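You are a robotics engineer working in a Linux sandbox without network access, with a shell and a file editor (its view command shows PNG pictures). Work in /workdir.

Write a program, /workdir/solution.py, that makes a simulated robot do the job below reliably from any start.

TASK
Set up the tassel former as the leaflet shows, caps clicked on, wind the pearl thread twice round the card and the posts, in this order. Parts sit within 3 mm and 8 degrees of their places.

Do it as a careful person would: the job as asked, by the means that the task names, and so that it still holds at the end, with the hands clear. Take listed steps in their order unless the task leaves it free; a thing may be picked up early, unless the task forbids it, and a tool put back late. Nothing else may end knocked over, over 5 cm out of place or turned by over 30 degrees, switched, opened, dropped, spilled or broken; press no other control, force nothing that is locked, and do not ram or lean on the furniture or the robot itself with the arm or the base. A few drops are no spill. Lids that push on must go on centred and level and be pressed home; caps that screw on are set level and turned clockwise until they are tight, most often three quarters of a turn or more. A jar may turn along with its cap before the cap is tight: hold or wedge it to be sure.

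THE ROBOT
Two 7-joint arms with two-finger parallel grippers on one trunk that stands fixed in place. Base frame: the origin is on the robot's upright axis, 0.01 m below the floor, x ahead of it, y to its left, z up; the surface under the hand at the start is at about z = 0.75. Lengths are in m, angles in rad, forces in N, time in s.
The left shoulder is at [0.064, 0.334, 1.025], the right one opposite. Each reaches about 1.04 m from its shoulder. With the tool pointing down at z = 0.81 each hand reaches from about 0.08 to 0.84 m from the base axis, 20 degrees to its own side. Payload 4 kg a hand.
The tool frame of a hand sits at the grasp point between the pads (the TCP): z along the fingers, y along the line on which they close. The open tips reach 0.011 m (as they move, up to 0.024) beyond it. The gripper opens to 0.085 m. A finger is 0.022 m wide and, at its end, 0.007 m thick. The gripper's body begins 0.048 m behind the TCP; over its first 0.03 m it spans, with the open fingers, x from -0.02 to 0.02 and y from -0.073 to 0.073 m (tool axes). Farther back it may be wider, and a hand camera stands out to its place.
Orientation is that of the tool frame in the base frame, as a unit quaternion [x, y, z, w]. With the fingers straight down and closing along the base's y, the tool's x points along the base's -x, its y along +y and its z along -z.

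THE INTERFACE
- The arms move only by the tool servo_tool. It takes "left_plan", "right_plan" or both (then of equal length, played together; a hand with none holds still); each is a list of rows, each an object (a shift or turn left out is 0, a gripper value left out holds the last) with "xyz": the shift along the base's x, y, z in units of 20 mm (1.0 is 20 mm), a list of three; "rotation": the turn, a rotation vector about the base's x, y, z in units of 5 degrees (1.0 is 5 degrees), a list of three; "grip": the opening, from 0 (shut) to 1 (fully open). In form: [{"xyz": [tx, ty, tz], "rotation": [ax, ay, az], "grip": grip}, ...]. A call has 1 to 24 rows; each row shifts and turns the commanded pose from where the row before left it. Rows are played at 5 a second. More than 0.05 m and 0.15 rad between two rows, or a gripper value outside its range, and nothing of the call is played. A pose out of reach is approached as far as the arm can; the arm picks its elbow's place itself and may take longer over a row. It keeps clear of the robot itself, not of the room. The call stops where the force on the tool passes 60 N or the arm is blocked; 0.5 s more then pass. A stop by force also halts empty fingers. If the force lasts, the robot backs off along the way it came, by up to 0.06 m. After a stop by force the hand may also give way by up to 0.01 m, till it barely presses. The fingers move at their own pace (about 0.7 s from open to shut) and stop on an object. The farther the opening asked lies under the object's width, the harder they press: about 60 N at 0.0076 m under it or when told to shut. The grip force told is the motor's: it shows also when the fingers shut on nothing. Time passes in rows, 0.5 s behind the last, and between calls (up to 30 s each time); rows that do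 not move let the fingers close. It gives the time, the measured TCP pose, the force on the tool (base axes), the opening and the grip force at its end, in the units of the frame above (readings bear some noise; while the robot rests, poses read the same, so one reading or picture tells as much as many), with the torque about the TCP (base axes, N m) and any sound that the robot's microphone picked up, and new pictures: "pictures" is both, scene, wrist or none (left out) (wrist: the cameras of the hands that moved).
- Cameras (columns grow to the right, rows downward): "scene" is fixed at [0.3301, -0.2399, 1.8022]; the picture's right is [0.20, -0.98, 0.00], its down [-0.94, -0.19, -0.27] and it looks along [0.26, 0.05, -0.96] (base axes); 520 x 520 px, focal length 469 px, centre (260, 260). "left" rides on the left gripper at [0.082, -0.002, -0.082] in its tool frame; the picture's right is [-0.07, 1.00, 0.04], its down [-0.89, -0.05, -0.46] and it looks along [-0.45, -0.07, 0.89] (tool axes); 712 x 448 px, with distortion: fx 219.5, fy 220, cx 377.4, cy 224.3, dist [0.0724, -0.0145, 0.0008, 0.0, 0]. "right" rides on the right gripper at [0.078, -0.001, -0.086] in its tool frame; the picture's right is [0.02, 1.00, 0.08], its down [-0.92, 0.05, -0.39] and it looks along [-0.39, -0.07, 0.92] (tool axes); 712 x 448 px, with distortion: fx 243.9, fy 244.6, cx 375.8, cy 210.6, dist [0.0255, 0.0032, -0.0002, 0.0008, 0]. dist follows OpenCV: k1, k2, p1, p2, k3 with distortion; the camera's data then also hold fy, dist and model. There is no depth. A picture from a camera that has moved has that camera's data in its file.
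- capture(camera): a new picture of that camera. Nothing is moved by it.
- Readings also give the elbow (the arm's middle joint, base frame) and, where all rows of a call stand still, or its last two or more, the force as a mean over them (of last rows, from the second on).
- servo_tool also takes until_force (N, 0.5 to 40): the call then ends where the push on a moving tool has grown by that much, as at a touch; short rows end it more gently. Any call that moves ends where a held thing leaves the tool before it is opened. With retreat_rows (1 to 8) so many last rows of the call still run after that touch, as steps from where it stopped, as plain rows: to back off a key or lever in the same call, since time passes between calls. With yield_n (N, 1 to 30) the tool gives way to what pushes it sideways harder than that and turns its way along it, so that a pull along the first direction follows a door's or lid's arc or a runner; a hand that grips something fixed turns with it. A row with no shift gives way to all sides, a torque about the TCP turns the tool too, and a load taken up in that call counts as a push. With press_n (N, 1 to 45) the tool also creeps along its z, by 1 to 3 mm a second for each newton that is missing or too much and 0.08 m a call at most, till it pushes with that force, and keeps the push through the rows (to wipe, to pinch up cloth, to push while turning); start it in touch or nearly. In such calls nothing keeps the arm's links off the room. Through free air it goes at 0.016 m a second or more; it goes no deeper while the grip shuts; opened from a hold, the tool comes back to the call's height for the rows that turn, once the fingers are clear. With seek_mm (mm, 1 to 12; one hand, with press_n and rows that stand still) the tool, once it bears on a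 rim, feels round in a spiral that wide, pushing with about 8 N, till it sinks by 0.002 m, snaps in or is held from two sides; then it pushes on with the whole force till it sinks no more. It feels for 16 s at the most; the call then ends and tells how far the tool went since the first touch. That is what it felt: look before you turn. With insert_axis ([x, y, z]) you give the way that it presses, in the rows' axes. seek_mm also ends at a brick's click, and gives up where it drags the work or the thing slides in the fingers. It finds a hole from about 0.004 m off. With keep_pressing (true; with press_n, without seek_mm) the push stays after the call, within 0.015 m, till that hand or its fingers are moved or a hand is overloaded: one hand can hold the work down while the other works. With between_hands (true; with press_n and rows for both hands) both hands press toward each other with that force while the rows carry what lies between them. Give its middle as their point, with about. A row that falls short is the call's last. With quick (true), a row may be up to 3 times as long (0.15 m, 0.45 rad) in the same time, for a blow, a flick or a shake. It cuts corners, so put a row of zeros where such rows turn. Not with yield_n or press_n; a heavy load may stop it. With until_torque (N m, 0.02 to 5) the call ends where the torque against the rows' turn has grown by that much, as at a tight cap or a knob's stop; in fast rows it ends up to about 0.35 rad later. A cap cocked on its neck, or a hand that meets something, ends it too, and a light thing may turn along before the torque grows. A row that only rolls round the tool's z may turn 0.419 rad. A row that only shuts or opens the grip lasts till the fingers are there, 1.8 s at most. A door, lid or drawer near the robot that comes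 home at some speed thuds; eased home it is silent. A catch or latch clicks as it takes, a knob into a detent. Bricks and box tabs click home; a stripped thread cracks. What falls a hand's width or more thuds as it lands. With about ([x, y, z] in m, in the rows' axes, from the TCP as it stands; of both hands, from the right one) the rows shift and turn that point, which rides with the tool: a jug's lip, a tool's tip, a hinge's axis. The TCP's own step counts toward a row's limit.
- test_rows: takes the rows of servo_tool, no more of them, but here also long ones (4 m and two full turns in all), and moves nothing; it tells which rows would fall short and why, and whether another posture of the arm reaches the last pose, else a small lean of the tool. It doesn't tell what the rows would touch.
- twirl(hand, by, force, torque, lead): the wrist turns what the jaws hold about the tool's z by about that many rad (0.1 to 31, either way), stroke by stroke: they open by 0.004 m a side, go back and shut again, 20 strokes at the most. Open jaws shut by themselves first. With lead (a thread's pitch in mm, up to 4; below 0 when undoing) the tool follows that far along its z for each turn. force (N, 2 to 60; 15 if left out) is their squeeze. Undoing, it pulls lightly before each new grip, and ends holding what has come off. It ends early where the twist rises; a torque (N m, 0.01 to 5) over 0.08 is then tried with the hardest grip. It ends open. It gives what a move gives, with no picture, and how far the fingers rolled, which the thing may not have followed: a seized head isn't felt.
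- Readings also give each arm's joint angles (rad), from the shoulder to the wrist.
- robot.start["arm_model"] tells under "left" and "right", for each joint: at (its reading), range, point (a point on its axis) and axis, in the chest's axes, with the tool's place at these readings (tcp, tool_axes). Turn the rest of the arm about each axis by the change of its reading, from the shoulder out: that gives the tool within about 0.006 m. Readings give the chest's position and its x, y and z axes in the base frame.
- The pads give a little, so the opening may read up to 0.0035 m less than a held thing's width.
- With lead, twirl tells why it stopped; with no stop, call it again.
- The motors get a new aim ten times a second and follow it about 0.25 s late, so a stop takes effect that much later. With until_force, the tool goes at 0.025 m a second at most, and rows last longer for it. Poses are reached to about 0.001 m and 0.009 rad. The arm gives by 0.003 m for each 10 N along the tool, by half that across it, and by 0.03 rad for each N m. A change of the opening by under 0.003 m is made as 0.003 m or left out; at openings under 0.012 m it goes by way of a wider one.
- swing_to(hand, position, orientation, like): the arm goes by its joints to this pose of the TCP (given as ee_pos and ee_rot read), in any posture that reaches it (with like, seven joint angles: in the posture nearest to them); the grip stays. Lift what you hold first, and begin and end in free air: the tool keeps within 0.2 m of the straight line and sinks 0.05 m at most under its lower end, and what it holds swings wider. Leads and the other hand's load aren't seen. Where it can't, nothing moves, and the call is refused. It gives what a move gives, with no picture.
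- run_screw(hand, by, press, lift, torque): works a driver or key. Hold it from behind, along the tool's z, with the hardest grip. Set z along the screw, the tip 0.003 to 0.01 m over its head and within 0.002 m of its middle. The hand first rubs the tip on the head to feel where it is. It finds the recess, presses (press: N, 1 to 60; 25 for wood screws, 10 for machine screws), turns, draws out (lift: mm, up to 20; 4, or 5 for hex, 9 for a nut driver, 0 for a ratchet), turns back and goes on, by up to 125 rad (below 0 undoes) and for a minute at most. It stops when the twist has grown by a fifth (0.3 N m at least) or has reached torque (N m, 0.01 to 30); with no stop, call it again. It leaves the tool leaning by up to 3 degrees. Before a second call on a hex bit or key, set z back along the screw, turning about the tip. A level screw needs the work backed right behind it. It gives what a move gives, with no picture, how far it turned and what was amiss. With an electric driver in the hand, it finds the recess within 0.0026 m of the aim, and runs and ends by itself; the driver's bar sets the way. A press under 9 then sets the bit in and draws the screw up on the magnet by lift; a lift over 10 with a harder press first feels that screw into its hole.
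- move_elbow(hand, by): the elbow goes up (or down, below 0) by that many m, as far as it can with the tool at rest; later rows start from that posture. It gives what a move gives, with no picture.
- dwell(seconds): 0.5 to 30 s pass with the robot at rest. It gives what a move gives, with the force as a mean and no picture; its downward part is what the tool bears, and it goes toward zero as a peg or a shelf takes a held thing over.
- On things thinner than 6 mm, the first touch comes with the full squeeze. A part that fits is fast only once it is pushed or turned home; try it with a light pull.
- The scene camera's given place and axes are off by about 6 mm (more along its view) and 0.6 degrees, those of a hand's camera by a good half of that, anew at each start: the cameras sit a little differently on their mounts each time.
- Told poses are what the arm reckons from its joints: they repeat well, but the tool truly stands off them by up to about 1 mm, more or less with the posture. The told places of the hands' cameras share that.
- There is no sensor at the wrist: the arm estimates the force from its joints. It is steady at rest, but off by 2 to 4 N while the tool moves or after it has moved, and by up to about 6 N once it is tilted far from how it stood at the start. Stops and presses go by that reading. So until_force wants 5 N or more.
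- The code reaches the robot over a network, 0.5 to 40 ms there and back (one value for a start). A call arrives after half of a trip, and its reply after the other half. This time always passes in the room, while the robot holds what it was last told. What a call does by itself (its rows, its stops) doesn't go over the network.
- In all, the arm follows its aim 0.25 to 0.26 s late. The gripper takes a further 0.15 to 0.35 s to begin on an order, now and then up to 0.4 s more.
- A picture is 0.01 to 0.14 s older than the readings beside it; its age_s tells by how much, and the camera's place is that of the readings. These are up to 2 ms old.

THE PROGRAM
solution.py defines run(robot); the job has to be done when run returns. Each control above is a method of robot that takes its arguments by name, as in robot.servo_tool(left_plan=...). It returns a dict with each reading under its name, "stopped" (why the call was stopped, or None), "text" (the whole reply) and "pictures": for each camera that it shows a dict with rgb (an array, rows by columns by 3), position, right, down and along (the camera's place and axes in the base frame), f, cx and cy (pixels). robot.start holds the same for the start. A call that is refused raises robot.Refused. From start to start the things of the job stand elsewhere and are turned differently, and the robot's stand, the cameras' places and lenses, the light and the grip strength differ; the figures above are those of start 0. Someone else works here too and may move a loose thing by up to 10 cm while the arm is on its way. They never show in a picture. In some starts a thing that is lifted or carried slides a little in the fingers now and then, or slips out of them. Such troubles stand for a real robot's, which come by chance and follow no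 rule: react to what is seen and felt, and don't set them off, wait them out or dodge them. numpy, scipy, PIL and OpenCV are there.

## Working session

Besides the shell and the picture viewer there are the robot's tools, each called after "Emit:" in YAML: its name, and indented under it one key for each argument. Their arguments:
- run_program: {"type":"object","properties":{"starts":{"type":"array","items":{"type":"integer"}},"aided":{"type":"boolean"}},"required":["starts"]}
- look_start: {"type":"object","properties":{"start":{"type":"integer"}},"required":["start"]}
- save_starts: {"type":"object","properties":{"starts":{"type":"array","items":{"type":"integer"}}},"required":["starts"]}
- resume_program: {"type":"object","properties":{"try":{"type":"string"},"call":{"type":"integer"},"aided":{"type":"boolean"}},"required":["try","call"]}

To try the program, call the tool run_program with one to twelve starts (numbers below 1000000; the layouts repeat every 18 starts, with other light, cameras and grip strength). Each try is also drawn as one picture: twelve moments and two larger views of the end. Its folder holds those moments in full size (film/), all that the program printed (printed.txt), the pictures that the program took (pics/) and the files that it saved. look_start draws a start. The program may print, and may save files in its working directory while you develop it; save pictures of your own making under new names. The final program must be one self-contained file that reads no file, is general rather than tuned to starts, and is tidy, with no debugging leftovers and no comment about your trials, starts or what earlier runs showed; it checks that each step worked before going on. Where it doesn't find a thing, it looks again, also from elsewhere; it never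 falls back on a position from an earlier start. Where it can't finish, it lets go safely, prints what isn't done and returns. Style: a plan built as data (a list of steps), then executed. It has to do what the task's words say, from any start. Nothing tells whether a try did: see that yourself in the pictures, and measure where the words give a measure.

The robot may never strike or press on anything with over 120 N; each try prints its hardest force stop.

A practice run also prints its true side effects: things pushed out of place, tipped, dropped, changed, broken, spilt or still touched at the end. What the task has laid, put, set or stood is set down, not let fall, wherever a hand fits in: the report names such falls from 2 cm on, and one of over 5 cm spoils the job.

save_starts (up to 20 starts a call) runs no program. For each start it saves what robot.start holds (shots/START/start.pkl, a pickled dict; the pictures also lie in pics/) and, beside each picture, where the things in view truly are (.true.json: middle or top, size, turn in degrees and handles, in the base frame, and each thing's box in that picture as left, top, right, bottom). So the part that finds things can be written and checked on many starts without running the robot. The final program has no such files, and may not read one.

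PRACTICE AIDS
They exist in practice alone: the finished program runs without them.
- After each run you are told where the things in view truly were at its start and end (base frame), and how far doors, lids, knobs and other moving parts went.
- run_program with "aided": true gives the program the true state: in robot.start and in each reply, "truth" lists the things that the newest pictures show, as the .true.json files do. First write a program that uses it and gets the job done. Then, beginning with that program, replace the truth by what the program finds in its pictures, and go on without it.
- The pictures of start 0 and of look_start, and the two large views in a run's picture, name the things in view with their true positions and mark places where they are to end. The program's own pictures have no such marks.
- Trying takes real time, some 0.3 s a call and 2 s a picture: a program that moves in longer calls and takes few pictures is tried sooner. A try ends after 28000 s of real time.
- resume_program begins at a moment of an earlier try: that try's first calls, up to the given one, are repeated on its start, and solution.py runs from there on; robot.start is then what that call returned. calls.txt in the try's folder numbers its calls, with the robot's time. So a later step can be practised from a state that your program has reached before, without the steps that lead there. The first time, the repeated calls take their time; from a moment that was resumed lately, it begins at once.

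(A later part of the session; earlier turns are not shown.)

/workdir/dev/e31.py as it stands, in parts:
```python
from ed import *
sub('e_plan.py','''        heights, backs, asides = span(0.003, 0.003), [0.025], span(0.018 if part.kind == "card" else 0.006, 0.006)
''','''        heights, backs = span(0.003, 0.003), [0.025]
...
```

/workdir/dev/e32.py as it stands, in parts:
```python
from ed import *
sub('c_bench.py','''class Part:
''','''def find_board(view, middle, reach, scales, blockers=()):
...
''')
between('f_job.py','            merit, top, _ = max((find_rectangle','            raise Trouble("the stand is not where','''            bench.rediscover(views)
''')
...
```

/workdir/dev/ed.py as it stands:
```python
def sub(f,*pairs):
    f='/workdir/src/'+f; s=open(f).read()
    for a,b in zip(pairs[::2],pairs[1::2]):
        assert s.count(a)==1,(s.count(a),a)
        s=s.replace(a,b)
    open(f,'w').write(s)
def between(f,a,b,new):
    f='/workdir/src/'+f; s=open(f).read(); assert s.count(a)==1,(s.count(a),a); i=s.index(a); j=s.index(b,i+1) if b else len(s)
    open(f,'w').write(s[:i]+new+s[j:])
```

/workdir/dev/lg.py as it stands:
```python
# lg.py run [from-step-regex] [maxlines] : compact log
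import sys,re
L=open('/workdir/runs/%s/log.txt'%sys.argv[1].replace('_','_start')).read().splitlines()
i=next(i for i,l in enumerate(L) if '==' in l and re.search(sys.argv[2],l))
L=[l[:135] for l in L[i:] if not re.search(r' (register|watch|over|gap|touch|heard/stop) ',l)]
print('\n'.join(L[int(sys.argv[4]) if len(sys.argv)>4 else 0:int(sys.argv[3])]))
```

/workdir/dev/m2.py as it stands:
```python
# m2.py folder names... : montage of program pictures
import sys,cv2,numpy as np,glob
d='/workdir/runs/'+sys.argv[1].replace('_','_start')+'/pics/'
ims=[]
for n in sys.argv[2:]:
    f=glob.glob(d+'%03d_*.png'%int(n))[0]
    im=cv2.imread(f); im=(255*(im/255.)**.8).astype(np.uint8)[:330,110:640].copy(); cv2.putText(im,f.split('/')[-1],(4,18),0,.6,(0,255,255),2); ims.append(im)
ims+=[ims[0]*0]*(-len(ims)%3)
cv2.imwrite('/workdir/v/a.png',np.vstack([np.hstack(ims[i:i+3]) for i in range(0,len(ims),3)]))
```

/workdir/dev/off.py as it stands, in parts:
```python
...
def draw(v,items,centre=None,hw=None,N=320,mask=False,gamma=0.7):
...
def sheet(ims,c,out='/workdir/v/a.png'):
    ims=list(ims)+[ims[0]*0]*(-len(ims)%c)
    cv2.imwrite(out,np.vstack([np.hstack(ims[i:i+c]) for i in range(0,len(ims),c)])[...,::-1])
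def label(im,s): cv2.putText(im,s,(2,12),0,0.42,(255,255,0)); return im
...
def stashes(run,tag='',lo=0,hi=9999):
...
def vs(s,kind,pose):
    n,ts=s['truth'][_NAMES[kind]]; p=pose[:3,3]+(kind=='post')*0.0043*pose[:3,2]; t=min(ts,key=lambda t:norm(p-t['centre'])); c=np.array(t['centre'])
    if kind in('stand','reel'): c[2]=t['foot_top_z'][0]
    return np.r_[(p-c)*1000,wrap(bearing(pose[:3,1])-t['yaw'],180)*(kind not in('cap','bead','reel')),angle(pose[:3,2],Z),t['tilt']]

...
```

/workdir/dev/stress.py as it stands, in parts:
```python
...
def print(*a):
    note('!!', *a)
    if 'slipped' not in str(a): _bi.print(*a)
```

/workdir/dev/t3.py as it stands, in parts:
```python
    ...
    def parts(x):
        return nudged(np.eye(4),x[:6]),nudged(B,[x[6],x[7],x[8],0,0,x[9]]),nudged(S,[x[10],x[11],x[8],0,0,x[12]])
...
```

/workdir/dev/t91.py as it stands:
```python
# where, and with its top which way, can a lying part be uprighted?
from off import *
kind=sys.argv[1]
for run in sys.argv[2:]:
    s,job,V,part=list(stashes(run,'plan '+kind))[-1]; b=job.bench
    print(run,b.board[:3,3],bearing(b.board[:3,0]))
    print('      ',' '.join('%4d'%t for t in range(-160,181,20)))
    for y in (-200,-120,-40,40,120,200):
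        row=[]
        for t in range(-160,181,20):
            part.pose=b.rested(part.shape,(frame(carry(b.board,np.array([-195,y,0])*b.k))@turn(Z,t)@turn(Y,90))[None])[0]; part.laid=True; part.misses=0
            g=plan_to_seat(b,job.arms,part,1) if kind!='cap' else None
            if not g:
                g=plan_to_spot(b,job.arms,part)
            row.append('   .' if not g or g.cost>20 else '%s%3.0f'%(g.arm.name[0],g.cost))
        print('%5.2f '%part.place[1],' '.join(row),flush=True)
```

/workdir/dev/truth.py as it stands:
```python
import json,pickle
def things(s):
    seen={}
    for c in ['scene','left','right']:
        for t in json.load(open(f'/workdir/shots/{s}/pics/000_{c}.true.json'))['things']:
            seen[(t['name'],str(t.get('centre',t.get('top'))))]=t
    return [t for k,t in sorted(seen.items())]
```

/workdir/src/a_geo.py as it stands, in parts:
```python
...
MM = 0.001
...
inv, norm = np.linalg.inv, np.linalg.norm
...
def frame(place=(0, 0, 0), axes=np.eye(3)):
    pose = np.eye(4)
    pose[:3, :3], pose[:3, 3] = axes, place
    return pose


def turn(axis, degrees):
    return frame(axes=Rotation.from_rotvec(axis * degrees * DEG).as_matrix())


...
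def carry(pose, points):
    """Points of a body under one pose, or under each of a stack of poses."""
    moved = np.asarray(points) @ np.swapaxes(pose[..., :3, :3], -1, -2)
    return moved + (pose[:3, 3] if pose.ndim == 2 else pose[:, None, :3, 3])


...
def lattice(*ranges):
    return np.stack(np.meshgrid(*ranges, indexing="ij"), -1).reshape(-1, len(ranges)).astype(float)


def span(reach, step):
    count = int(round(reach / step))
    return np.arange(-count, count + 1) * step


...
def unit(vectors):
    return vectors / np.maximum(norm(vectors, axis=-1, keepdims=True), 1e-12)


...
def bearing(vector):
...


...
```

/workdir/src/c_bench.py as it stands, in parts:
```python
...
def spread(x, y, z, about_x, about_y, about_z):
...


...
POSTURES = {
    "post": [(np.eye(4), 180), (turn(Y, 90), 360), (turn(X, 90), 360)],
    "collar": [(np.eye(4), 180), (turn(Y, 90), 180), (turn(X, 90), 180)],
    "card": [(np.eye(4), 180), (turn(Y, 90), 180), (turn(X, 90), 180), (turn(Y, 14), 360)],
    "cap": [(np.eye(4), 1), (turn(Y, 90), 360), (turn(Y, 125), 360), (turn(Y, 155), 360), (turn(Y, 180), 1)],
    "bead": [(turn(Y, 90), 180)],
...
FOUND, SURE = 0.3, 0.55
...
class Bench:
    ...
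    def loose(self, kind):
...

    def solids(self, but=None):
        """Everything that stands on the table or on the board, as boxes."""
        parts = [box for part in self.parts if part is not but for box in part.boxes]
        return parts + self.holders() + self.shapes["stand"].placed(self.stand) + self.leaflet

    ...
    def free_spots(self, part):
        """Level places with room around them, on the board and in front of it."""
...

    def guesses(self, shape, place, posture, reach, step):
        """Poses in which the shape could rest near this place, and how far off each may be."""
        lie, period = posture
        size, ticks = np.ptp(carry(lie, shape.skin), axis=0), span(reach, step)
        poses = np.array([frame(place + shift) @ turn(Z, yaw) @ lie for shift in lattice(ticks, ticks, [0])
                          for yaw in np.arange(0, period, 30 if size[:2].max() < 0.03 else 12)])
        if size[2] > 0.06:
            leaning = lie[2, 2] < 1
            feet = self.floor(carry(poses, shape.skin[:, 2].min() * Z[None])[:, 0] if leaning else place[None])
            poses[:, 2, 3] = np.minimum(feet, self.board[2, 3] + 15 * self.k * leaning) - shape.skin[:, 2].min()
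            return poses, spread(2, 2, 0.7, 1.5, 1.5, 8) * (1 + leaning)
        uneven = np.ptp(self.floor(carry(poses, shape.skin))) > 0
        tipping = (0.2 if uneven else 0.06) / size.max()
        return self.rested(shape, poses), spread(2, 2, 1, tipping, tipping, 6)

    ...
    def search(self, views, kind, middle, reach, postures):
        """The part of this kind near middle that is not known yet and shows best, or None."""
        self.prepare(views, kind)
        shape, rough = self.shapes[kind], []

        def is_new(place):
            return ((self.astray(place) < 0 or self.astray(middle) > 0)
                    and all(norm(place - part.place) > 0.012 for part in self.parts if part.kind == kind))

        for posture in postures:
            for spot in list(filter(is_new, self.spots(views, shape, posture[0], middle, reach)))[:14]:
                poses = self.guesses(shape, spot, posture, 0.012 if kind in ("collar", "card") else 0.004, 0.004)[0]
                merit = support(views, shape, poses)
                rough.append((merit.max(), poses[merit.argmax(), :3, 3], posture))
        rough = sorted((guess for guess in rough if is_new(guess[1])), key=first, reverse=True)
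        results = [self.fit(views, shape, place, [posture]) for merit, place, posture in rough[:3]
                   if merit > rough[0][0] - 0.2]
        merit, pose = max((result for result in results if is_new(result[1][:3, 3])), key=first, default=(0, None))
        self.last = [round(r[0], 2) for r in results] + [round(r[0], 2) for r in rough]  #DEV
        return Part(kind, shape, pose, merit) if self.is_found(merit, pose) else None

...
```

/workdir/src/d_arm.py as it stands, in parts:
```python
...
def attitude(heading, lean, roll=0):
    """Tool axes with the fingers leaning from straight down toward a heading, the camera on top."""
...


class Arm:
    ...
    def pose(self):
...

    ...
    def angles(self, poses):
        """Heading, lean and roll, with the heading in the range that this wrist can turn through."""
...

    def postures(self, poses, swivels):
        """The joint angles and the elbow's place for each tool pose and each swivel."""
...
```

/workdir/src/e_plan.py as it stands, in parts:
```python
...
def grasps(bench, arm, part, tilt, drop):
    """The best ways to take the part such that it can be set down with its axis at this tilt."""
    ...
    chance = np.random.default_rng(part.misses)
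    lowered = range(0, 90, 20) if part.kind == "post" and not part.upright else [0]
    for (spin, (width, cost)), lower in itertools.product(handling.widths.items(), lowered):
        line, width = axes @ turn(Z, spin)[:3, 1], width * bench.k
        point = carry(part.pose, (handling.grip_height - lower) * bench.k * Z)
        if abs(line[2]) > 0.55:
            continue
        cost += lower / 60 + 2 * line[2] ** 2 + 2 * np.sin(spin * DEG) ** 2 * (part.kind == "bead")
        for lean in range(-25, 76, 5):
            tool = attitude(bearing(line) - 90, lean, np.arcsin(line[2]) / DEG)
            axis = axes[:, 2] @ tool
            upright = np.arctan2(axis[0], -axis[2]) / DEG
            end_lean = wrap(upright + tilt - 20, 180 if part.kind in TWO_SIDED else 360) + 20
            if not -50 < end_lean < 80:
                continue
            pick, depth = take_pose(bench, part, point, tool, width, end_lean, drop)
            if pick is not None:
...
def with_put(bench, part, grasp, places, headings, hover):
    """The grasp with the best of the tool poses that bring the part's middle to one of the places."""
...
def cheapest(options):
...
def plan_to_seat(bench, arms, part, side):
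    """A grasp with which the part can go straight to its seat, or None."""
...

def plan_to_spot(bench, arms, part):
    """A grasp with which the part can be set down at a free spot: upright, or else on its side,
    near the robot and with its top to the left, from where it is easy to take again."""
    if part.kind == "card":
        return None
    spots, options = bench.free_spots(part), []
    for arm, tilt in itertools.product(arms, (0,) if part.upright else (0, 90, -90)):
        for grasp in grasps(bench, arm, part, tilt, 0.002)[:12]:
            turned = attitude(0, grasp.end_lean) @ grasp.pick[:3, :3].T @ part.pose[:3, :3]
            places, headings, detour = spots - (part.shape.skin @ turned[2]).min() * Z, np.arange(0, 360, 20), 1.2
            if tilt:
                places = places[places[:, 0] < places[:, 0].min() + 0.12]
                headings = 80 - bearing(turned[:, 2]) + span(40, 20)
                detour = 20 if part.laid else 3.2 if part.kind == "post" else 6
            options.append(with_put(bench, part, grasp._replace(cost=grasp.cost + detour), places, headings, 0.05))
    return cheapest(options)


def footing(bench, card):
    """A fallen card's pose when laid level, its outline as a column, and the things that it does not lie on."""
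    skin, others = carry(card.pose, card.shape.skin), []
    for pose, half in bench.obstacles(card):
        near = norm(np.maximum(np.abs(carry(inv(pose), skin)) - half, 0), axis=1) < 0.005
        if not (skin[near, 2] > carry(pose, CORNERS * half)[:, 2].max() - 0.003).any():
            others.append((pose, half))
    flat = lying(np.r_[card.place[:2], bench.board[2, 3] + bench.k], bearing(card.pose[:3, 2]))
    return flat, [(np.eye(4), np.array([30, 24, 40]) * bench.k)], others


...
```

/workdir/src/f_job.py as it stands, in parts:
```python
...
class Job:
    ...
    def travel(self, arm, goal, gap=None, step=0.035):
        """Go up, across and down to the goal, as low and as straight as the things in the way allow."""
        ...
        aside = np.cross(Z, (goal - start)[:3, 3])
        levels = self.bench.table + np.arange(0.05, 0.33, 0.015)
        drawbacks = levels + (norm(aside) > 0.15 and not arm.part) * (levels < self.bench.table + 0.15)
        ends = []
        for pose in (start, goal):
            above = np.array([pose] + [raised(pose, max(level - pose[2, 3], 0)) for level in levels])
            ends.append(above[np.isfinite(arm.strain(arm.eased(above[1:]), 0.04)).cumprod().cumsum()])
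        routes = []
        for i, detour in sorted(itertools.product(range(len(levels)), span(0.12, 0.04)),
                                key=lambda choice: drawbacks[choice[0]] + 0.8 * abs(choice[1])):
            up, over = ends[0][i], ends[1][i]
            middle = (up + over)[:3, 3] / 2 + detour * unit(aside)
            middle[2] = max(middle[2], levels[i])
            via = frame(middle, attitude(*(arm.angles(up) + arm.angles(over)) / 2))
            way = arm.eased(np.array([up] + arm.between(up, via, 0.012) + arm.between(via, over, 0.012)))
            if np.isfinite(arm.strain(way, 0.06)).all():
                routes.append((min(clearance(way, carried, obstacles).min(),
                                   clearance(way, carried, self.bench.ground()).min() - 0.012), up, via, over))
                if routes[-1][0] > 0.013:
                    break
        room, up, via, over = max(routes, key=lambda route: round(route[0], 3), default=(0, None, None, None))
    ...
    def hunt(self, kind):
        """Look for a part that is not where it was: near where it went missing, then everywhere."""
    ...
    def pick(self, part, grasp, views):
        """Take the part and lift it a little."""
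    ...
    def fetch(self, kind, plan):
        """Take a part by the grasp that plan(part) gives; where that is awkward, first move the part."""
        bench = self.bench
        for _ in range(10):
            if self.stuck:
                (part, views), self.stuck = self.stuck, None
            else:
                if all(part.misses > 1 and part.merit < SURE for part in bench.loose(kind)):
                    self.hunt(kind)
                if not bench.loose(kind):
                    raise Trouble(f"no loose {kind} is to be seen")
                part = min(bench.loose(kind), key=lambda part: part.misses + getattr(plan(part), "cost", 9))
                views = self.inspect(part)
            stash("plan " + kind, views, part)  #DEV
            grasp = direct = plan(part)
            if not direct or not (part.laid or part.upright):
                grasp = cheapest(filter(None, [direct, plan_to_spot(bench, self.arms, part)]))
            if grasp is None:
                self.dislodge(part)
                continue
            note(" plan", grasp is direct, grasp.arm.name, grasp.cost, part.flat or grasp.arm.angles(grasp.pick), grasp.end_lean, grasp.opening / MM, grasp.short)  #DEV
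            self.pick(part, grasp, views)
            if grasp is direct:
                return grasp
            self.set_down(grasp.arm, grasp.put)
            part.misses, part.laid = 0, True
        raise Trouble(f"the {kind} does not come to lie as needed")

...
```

```bash
cd /workdir/dev && python3 - <<'EOF'
from truth import things
for s in range(18):
    T=things(s)+things(s+18)
    b=[t for t in T if 'board' in t['name'] and 'centre' in t][0]; st=[t for t in T if 'stand' in t['name'] and 'centre' in t][0]
    print(s,b['centre'],b['yaw'],st['centre'])
EOF
python3 lg.py 039_204 "collar" 60 | cut -c1-220 | head -90
```

```text
0 [0.598, -0.245, 0.763] -86.0 [0.62, -0.249, 0.776]
1 [0.593, -0.174, 0.763] -91.0 [0.613, -0.177, 0.776]
2 [0.616, -0.133, 0.747] -94.0 [0.625, -0.11, 0.76]
3 [0.609, -0.108, 0.747] -88.0 [0.615, -0.119, 0.76]
4 [0.701, -0.096, 0.754] -86.0 [0.716, -0.079, 0.768]
5 [0.665, -0.191, 0.759] -97.0 [0.679, -0.2, 0.772]
6 [0.665, -0.151, 0.752] -91.0 [0.687, -0.152, 0.766]
7 [0.666, -0.074, 0.759] -91.0 [0.669, -0.092, 0.772]
8 [0.634, -0.156, 0.76] -88.0 [0.626, -0.159, 0.774]
9 [0.626, -0.237, 0.748] -88.0 [0.62, -0.245, 0.762]
10 [0.613, -0.145, 0.763] -93.0 [0.615, -0.127, 0.777]
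11 [0.689, -0.111, 0.746] -91.0 [0.708, -0.105, 0.759]
12 [0.713, -0.166, 0.751] -96.0 [0.716, -0.187, 0.764]
13 [0.688, -0.16, 0.76] -88.0 [0.677, -0.146, 0.774]
14 [0.649, -0.216, 0.756] -96.0 [0.668, -0.204, 0.769]
15 [0.682, -0.171, 0.744] -97.0 [0.691, -0.185, 0.758]
16 [0.623, -0.16, 0.753] -90.0 [0.631, -0.136, 0.766]
17 [0.677, -0.139, 0.748] -84.0 [0.67, -0.148, 0.761]
#362 == collar on the right post
#366 inspect collar [0.77] <0.0 0.0 -0.8 y-1 t15/14>
#366  plan True right 1.03 [49.3 30.0 -9.6] 41.4 49.6 0
#373 TEST: fingers opened on purpose collar [-10.0 -29.0 175.4]
#374 !! collar on the right post: the collar slipped out of the fingers
#379  SEATED collar <3.6 -61.2 1.4 y-10 t0/48> [0.08 -0.00 86.3] [0.00]
#385 inspect collar [0.71] <0.2 0.4 0.3 y-0 t15/15>
#385  plan True right 2.1 [114.3 25.0 -13.6] 31.4 45.8 0
#394  held [0.31 -0.42 0.53] [0.03 -0.74 -0.02] <-0.5 0.8 0.1 y-0 t1/0> [0.78 0.46]
#397  lower [0 0] 6 left 0.70 entry 88.1 [0.11 -0.11] [3.4 1.20 0.10]
#405  SEATED collar <0.2 0.5 -0.8 y-0 t0/0> [0.51 -0.27 -0.01] [0.48]
#405 == collar on the left post
#411 hunt collar [0.25 0.18 0.04 0.13 0.13 0.10] None
#427 hunt collar [0.22 0.26 0.17 0.23 0.18 0.16] None
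#437 hunt collar [0.23 0.19 0.24 0.18 0.18 0.16] None
#444 hunt collar [0.23 0.23 0.23 0.21 0.21 0.13] None
#444 !! collar on the left post: no loose collar is to be seen
#448  SEATED collar <6.0 -3.9 -1.4 y-10 t0/48> [0.06 -0.00 83.4] [0.00]
#464 hunt collar [0.22 0.26 0.24 0.21 0.20 0.17] None
#475 hunt collar [0.19 0.23 0.21 0.18 0.18 0.17] None
#482 hunt collar [0.26 0.25 0.24 0.24 0.21 0.13] None
#482 !! collar on the left post: no loose collar is to be seen
#486  SEATED collar <6.0 -3.8 -0.2 y-10 t0/48> [-0.10 0.00 84.6] [0.00]
#502 hunt collar [0.22 0.26 0.18 0.24 0.21 0.17] None
#513 hunt collar [0.23 0.19 0.24 0.19 0.17 0.16] None
#520 hunt collar [0.23 0.25 0.25 0.22 0.21 0.09] None
#520 !! collar on the left post: no loose collar is to be seen
#524  SEATED collar <6.3 -4.2 -1.2 y-10 t0/48> [0.20 -0.01 83.6] [0.00]
#540 hunt collar [0.26 0.22 0.24 0.20 0.19 0.16] None
#551 hunt collar [0.20 0.24 0.21 0.18 0.17 0.17] None
#558 hunt collar [0.23 0.23 0.23 0.20 0.20 0.12] None
#558 !! collar on the left post: no loose collar is to be seen
#562  SEATED collar <5.7 -4.2 -1.8 y-10 t0/48> [-0.15 -0.05 83.1] [-0.08]
#578 hunt collar [0.24 0.22 0.23 0.21 0.20 0.18] None
#589 hunt collar [0.23 0.21 0.23 0.19 0.18 0.17] None
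#596 hunt collar [0.24 0.26 0.26 0.21 0.19 0.13] None
#596 !! collar on the left post: no loose collar is to be seen
#600  SEATED collar <5.8 -3.9 -1.5 y-10 t0/48> [0.01 -0.00 83.3] [0.00]
#616 hunt collar [0.25 0.21 0.28 0.23 0.19 0.17] None
#627 hunt collar [0.23 0.24 0.15 0.18 0.17 0.16] None
#634 hunt collar [0.25 0.26 0.10 0.21 0.20 0.11] None
#634 !! collar on the left post: no loose collar is to be seen
#638  SEATED collar <5.8 -4.1 -1.5 y-10 t0/48> [0.07 -0.03 83.4] [0.00]
#639 !! Not done: collar on the left post; card in the grooves; cap clicked on the right post; cap clicked on the left post; thread wou
#639 END clock 1683.5 cpu 490.7 wall 2050.2
```

```bash
cd /workdir/dev && cat > e33.py <<'EOF'
from ed import *
sub('e_plan.py','for lean in range(-25, 76, 5):','for lean in range(-40, 76, 5):')
EOF
python3 e33.py; sed -i 's/@turn(Y,90))\[None\])\[0\]; part.laid/@turn(Y,90))[None])[0]@turn(Y,7*(kind=="cap")); part.laid/' t91.py
(timeout 550 python3 t91.py cap 039_207 > /tmp/o1.txt &  timeout 550 python3 t91.py cap 035_3006 > /tmp/o2.txt; wait); cat /tmp/o1.txt /tmp/o2.txt; ls ../runs/039_start204/pics | sed -n 1,400p | tr '\n' ' ' | cut -c1-1500
```

```text
039_207 [ 0.63 -0.24  0.74] 1.6399069078724424
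       -160 -140 -120 -100  -80  -60  -40  -20    0   20   40   60   80  100  120  140  160  180
-0.44     .    .    .    . r  5 r  5 r  5 r  5 r  5 r  5 r  5 r  5 r  5 r  5 l  5 l  4    .    .
-0.36     . r  8 r  7    . r  5 r  5 r  5 r  5 r  5 r  5 r  5 r  5 r  5 r  5 r  5 l  4 l  6 l  6
-0.28  l  5    .    . r  5 r  4 r  4 r  5 r  5    .    . r  5 r  5 r  5 r  5 r  5 l  5 l  6 l  5
-0.20  l  5 l  5    . r  6 r  4 r  4 r  5    .    . r  5 r  5 r  5 r  5 r  5 r  5 l  5 l  6 l  5
-0.12  l  5 l  5 l  5 l  5 r  5 r  4 r  5 r  5 r  5 l  5 l  5 l  5 r  5 r  5 r  5 r  5 r  6 l  5
-0.05  l  5 l  5 l  5 l  5 l  5 r  5 r  5 r  5 l  5 l  5 l  5 l  4 r  5 r  5 r  5 r  5 r  5 l  5
035_3006 [ 0.6  -0.25  0.76] 4.126902041118586
       -160 -140 -120 -100  -80  -60  -40  -20    0   20   40   60   80  100  120  140  160  180
-0.44     .    .    .    .    .    .    .    .    .    .    .    .    .    .    . l  7    .    .
-0.37     .    .    .    .    .    .    .    .    .    .    . l  6 l  6    .    . l  6 l  6    .
-0.30  l  6    .    .    .    .    .    .    .    .    . l  5 l  5 l  6    .    . l  6 l  6 l  6
-0.22  l  5 l  5    .    .    .    .    .    .    . l  5 l  5 l  5 l  7    .    . l  6 l  6 l  6
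-0.15  l  5 l  5 l  5 l  6    .    .    .    . l  5 l  5 l  5 l  5    .    .    . l  6 l  6 l  6
-0.07  l  5 l  5 l  5 l  5 l  5 l  5 l  5 l  5 l  5 l  5 l  5 l  5    .    .    . l  6 l  6 l  6
000_left.json 000_left.png 000_right.json 000_right.png 000_scene.json 000_scene.png 007_right.json 007_right.png 010_right.json 010_right.png 012_right.json 012_right.png 015_right.json 015_right.png 019_right.json 019_right.png 023_right.json 023_right.png 028_right.json 028_right.png 030_right.json 030_right.png 034_left.json 034_left.png 037_left.json 037_left.png 042_left.json 042_left.png 045_left.json 045_left.png 047_left.json 047_left.png 051_right.json 051_right.png 054_right.json 054_right.png 056_right.json 056_right.png 067_right.json 067_right.png 070_right.json 070_right.png 072_right.json 072_right.png 074_right.json 074_right.png 077_right.json 077_right.png 085_left.json 085_left.png 086_right.json 086_right.png 092_right.json 092_right.png 093_left.json 093_left.png 112_right.json 112_right.png 113_left.json 113_left.png 141_right.json 141_right.png 145_right.json 145_right.png 147_right.json 147_right.png 149_right.json 149_right.png 151_right.json 151_right.png 154_right.json 154_right.png 156_right.json 156_right.png 166_right.json 166_right.png 168_right.json 168_right.png 170_right.json 170_right.png 175_right.json 175_right.png 178_right.json 178_right.png 182_right.json 182_right.png 184_right.json 184_right.png 192_left.json 192_left.png 193_right.json 193_right.png 201_right.json 201_right.png 203_right.json 203_right.png 205_right.json 205_right.png 207_right.json 207_right.png 210_right.json 210_right.png 214_right.json 214_right.png 218_right.js
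```

```bash
cd /workdir/dev && cat > e34.py <<'EOF'
from ed import *
between('e_plan.py','def plan_to_spot','def footing','''def plan_to_spot(bench, arms, part):
    """A grasp with which the part can be set down at a free spot: upright, or so that it rocks upright,
    or else on its side, near the robot and with its top to the left, from where it is easy to take again."""
    if part.kind == "card":
        return None
    spots, options, detours = bench.free_spots(part), [], {0: 1.2}
    if not part.upright:
        detours.update({90: 3.2} if part.kind == "post" else {25: 3, 90: 7})
    for arm, tilt in itertools.product(arms, {sign * tilt for tilt in detours for sign in (1, -1)}):
        for grasp in grasps(bench, arm, part, tilt, 0.002)[:12]:
            turned = attitude(0, grasp.end_lean) @ grasp.pick[:3, :3].T @ part.pose[:3, :3]
            places, headings = spots - (part.shape.skin @ turned[2]).min() * Z, np.arange(0, 360, 20)
            cost = grasp.cost + detours[abs(tilt)]
            if abs(tilt) == 90:
                places = places[places[:, 0] < places[:, 0].min() + 0.12]
                places = places[places[:, 1] > places[:, 1].max() - 0.25]
                headings, cost = 80 - bearing(turned[:, 2]) + span(40, 20), cost + 15 * part.laid
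            options.append(with_put(bench, part, grasp._replace(cost=cost), places, headings, 0.05))
    return cheapest(options)


''')
EOF
python3 e34.py; sed -i 's/g.cost>20/g.cost>18/' t91.py
(timeout 570 python3 t91.py cap 039_207 > /tmp/o1.txt &  timeout 570 python3 t91.py cap 035_3006 > /tmp/o2.txt; wait); cat /tmp/o1.txt /tmp/o2.txt
```

```text
039_207 [ 0.63 -0.24  0.74] 1.6399069078724424
       -160 -140 -120 -100  -80  -60  -40  -20    0   20   40   60   80  100  120  140  160  180
-0.44  r  6 r  6 r  5 r  5 r  5 r  5 r  5 r  5 r  5 r  5 r  5 r  5 r  5 r  5 l  5 l  4 l  5 l  6
-0.36  l  6 r  6 r  5 r  5 r  5 r  5 r  5 r  5 r  5 r  5 r  5 r  5 r  5 r  5 l  5 l  4 l  5 l  5
-0.28  l  5 l  6 r  6 r  5 r  4 r  4 r  5 r  5 r  5 r  5 r  5 r  5 r  5 r  5 l  5 l  5 l  5 l  5
-0.20  l  5 l  5 l  5 l  5 r  4 r  4 r  5 r  5 r  5 r  5 r  5 r  5 r  5 r  5 r  5 l  5 l  5 l  5
-0.12  l  5 l  5 l  5 l  5 r  5 r  4 l  5 l  5 r  5 l  5 l  5 l  5 r  5 r  5 r  5 l  5 l  5 l  5
-0.05  l  5 l  5 l  5 l  5 l  5 l  5 l  5 l  5 l  5 l  5 l  5 l  4 r  5 r  5 r  5 r  5 l  5 l  5
035_3006 [ 0.6  -0.25  0.76] 4.126902041118586
       -160 -140 -120 -100  -80  -60  -40  -20    0   20   40   60   80  100  120  140  160  180
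-0.44  r  6 r  6 r  5 r  5 r  5 r  5 r  5 r  5 r  5 r  5 r  5 r  5 r  5 r  5 l  5 l  5 l  5 r  6
-0.37  l  6 r  6 r  5 r  5 r  5 r  5 r  5 r  5 r  5 r  5 r  5 l  5 r  5 r  5 l  5 l  5 l  5 l  6
-0.30  l  6 l  6 r  6 r  5 r  4 r  5 r  5 r  5 r  5 r  5 r  5 r  5 r  5 r  5 l  5 l  5 l  5 l  5
-0.22  l  5 l  5 l  5 l  5 r  5 r  5 r  5 r  5 r  5 l  5 l  5 r  5 r  5 l  5 l  5 l  5 l  5 l  5
-0.15  l  5 l  5 l  5 l  5 r  5 r  5 l  5 l  5 l  5 l  5 l  5 r  5 r  5 r  5 l  5 l  5 l  5 l  5
-0.07  l  5 l  5 l  5 l  5 l  5 r  5 l  5 l  5 l  5 l  5 l  5 l  5 r  5 r  5 r  5 l  5 l  5 l  5
```

```bash
cd /workdir/dev && cat > e35.py <<'EOF'
from ed import *
sub('e_plan.py','''                places = places[places[:, 1] > places[:, 1].max() - 0.25]
''','')
sub('f_job.py','''        for i, detour in sorted(itertools.product(range(len(levels)), span(0.12, 0.04)),
                                key=lambda choice: drawbacks[choice[0]] + 0.8 * abs(choice[1])):
            up, over = ends[0][i], ends[1][i]
            middle = (up + over)[:3, 3] / 2 + detour * unit(aside)
''','''        for i, detour, nearer in sorted(itertools.product(range(len(levels)), span(0.12, 0.04), (0, 0.12, 0.24)),
                                        key=lambda choice: drawbacks[choice[0]] + 0.8 * abs(choice[1]) + 2 * choice[2]):
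            up, over = ends[0][i], ends[1][i]
            middle = (up + over)[:3, 3] / 2 + detour * unit(aside) - nearer * X
''',
'''                if all(part.misses > 1 and part.merit < SURE for part in bench.loose(kind)):
                    self.hunt(kind)
''','''                if self.lost_at is not None or all(part.misses > 1 and part.merit < SURE for part in bench.loose(kind)):
                    self.hunt(kind)
''',
'''                part = min(bench.loose(kind), key=lambda part: part.misses + getattr(plan(part), "cost", 9))
''','''                part = min(bench.loose(kind), key=lambda part: part.misses + (
                    0 if bench.on_stand(part) else getattr(plan(part), "cost", 9)))
''')
sub('c_bench.py','''and all(norm(place - part.place) > 0.012 for part''','''and all(norm((place - part.place)[:2]) > 0.016 for part''',
'''    def solids(self, but=None):''','''    def on_stand(self, part):
        return (np.abs(carry(inv(self.stand) @ part.pose, part.shape.skin)[:, :2]) < [0.03, 0.06]).all(1).any()

    def solids(self, but=None):''')
EOF
python3 e35.py
cat > t92.py <<'EOF'
from off import *
for run in ('039_200','039_203'):
    s,job,V,part=next(stashes(run,'noway')); arm=getattr(job,s['more']['arm']); goal=s['more']['goal']
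    arm.move=lambda legs,gap=None:print([(p[:3,3],arm.angles(p)) for p,_ in legs[1:4]])
    t0=time.time(); job.travel(arm,goal); print(time.time()-t0)
EOF
python3 t92.py; ls ../runs/039_start204/pics | grep png | awk -F_ '$1>370 && $1<450' | tr '\n' ' '; python3 m2.py 039_204 376 379 403 405 446 448
```

```text
[(array([ 0.71, -0.12,  0.89]), array([-97.52,  54.93,   1.35])), (array([ 0.57, -0.06,  0.89]), array([-9.27, 10.06,  0.68])), (array([ 0.63, -0.07,  0.9 ]), array([ 78.97, -34.8 ,   0.  ]))]
0.7056794166564941
[(array([ 0.78, -0.15,  0.87]), array([-61.76,  39.89,  -5.12])), (array([ 0.59, -0.08,  0.89]), array([-129.5 ,   -1.56,   -2.56])), (array([ 0.67, -0.17,  0.91]), array([-197.25,  -43.01,    0.  ]))]
0.5022163391113281
377_right.png 379_right.png 381_right.png 387_left.png 388_right.png 390_right.png 391_left.png 397_right.png 398_left.png 405_right.png 407_right.png 409_right.png 411_right.png 413_right.png 422_right.png 425_right.png 427_right.png 431_right.png 433_right.png 440_left.png 441_right.png Traceback (most recent call last):
  File "/workdir/dev/m2.py", line 6, in <module>
    f=glob.glob(d+'%03d_*.png'%int(n))[0]
      ~~~~~~~~~~~~~~~~~~~~~~~~~~~~~~~~^^^
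IndexError: list index out of range
```

```bash
cd /workdir/dev && python3 m2.py 039_204 377 379 407 409 411 405
```

```text
(no output)
```

View /workdir/v/a.png

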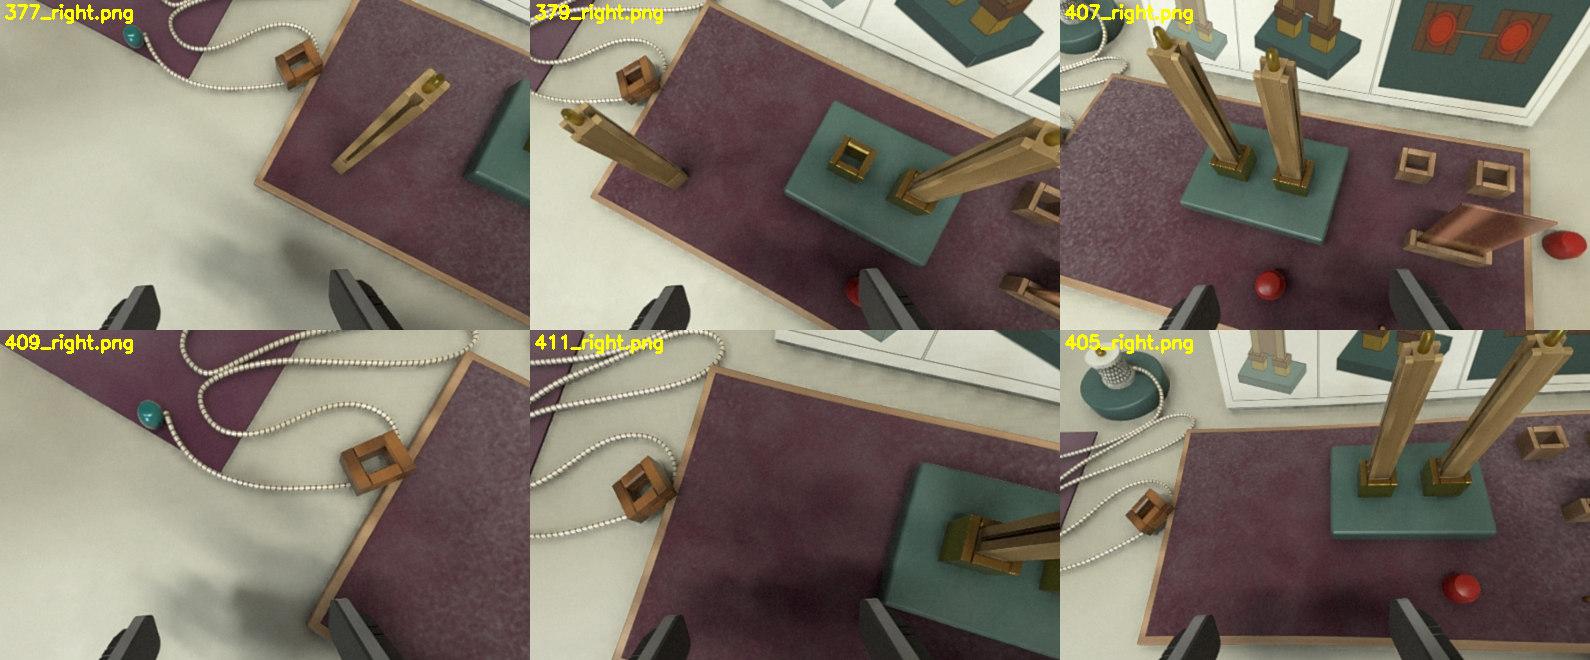

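```bash
cd /workdir/dev && cat > t93.py <<'EOF'
from off import *
ims=[]
for s,job,V,part in stashes('039_204','seated collar',370,450):
    for v in V: ims.append(label(draw(v,[]),str(v.n)))
sheet(ims,2)
EOF
python3 t93.py
```

```text
(no output)
```

View /workdir/v/a.png

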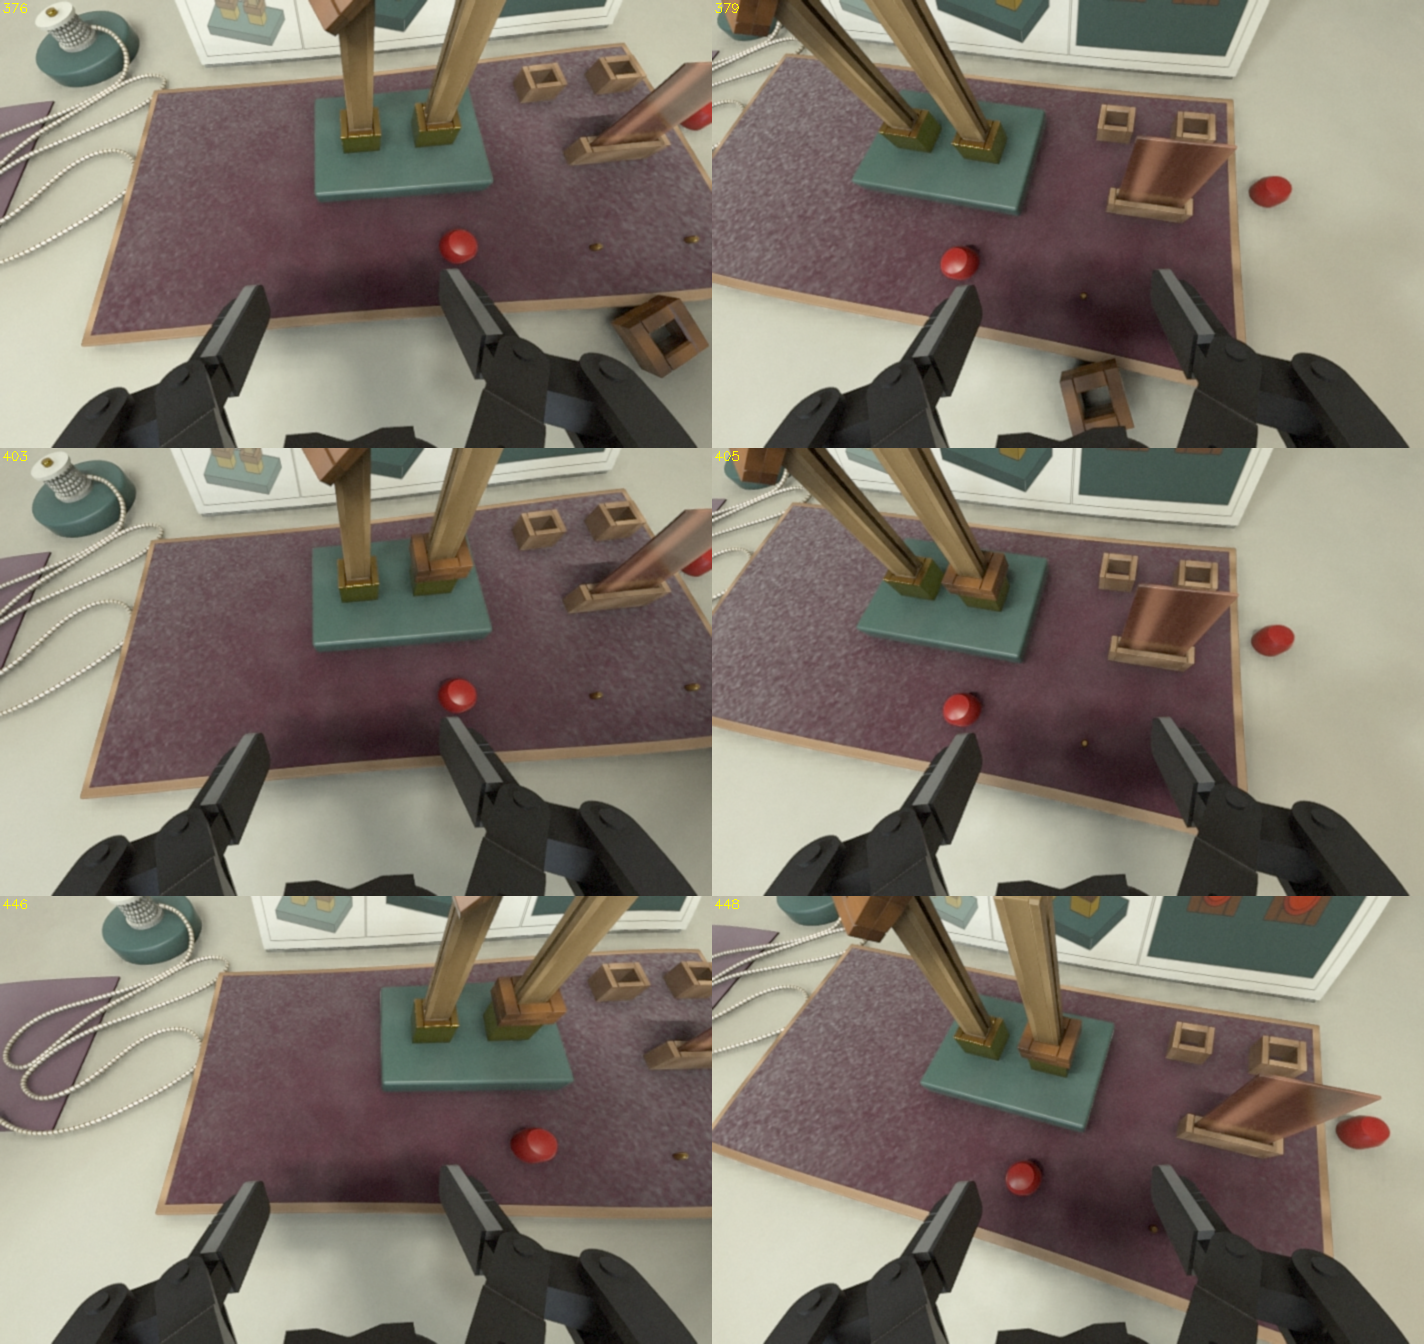

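```bash
cd /workdir/dev && cat > e36.py <<'EOF'
from ed import *
sub('c_bench.py','''    def guesses(self, shape, place, posture, reach, step):
        """Poses in which the shape could rest near this place, and how far off each may be."""
''','''    def perches(self, shape):
        """The tops of the mounted posts, if this shape could hang on them."""
        return [carry(part.pose, 56 * self.k * Z) for part in self.parts
                if part.kind == "post" and part.seat is not None and shape is self.shapes["collar"]]

    def guesses(self, shape, place, posture, reach, step):
        """Poses in which the shape could rest near this place, and how far off each may be."""
        for top in self.perches(shape):
            if norm(top - place) < 0.025:
                hanging = lattice(range(0, 360, 45), range(0, 61, 15), span(60, 20), (-0.003, 0.001, 0.005))
                return np.array([frame(top, self.stand[:3, :3]) @ turn(Z, down) @ frame([tilt * 0.15 * MM, 0, height])
                                 @ turn(Y, tilt) @ turn(Z, yaw - down) for down, tilt, yaw, height in hanging]
                                ), spread(2, 2, 2, 6, 6, 6)
''',
'''            for spot in list(filter(is_new, self.spots(views, shape, posture[0], middle, reach)))[:14]:
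''','''            spots = list(filter(is_new, self.spots(views, shape, posture[0], middle, reach)))[:14]
            for spot in spots + self.perches(shape) * (posture is postures[0]):
''',
'''and all(norm((place - part.place)[:2]) > 0.016 for part in self.parts if part.kind == kind))''',
'''and all(norm((place - part.place) * [1, 1, 0.3]) > 0.016 for part in self.parts
                            if part.kind == kind))''')
EOF
python3 e36.py; cat > t94.py <<'EOF'
from off import *
ims=[]
for s,job,V,part in stashes('039_204','hunt collar',400,480):
    b=job.bench; t0=time.time()
    p=b.search(V,'collar',s['more']['middle'],s['more']['reach'],POSTURES['collar'])
    print(s['n'],b.last[:8],p and (p.merit,vs(s,'collar',p.pose)),time.time()-t0)
    if p:
        ims+=[draw(v,[(p.shape,p.pose)],p.place,0.04) for v in V[:3]]
        b.parts.append(p)
        for g in (plan_to_seat(b,job.arms,p,1),plan_to_spot(b,job.arms,p)): print(g and (g.cost,g.arm.name,g.arm.angles(g.pick),g.end_lean))
sheet(ims,6)
EOF
python3 t94.py
```

```text
411 [np.float64(0.67), np.float64(0.36), np.float64(0.13), np.float64(0.13), np.float64(0.1), np.float64(0.1), np.float64(0.09), np.float64(0.04)] (np.float64(0.6690251587803843), array([-0.18,  0.43,  0.13, -0.43, 48.3 , 48.  ])) 14.177695989608765
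(np.float64(2.9295516816953713), 'right', array([  7.57,  75.  , -32.65]), np.float64(37.19536390960434))
(np.float64(2.868685160280054), 'right', array([  7.57,  60.  , -32.65]), np.float64(22.195363909604325))
427 [np.float64(0.67), np.float64(0.22), np.float64(0.26), np.float64(0.32), np.float64(0.23), np.float64(0.18), np.float64(0.16), np.float64(0.16)] (np.float64(0.6742320865246149), array([ 0.03,  0.26,  0.06, -0.3 , 48.36, 48.  ])) 14.934535026550293
(np.float64(2.9611398151091395), 'right', array([  7.7 ,  75.  , -32.65]), np.float64(37.10837936839248))
(np.float64(2.874060745407866), 'right', array([  7.7 ,  60.  , -32.65]), np.float64(22.108379368392463))
437 [np.float64(0.47), np.float64(0.23), np.float64(0.19), np.float64(0.25), np.float64(0.18), np.float64(0.18), np.float64(0.16), np.float64(0.16)] (np.float64(0.46715783632491104), array([-0.4 ,  0.56, -0.44, -0.4 , 48.36, 48.  ])) 12.794917583465576
(np.float64(2.912561850816091), 'right', array([  7.6 ,  75.  , -32.88]), np.float64(37.30312330521019))
(np.float64(2.87119370551272), 'right', array([  7.6 ,  60.  , -32.88]), np.float64(22.303123305210164))
444 [np.float64(0.23), np.float64(0.23), np.float64(0.23), np.float64(0.21), np.float64(0.21), np.float64(0.13), np.float64(0.11), np.float64(0.09)] None 13.040605306625366
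464 [np.float64(0.68), np.float64(0.22), np.float64(0.26), np.float64(0.33), np.float64(0.21), np.float64(0.2), np.float64(0.17), np.float64(0.16)] (np.float64(0.6829015636109473), array([ 0.07,  0.29,  0.05, -0.32, 48.29, 48.  ])) 18.342849731445312
(np.float64(2.94431469985724), 'right', array([  7.68,  75.  , -32.64]), np.float64(37.19599976896616))
(np.float64(2.877351911469428), 'right', array([  7.68,  60.  , -32.64]), np.float64(22.195999768966146))
475 [np.float64(0.45), np.float64(0.19), np.float64(0.23), np.float64(0.27), np.float64(0.18), np.float64(0.18), np.float64(0.17), np.float64(0.15)] (np.float64(0.4539447238334419), array([-0.14,  0.27, -0.71,  0.11, 48.  , 48.  ])) 14.22426986694336
(np.float64(2.8862441209433563), 'right', array([  8.11,  75.  , -32.75]), np.float64(37.70984382068724))
(np.float64(2.8615478713061933), 'right', array([  8.11,  55.  , -32.75]), np.float64(17.70984382068724))
```

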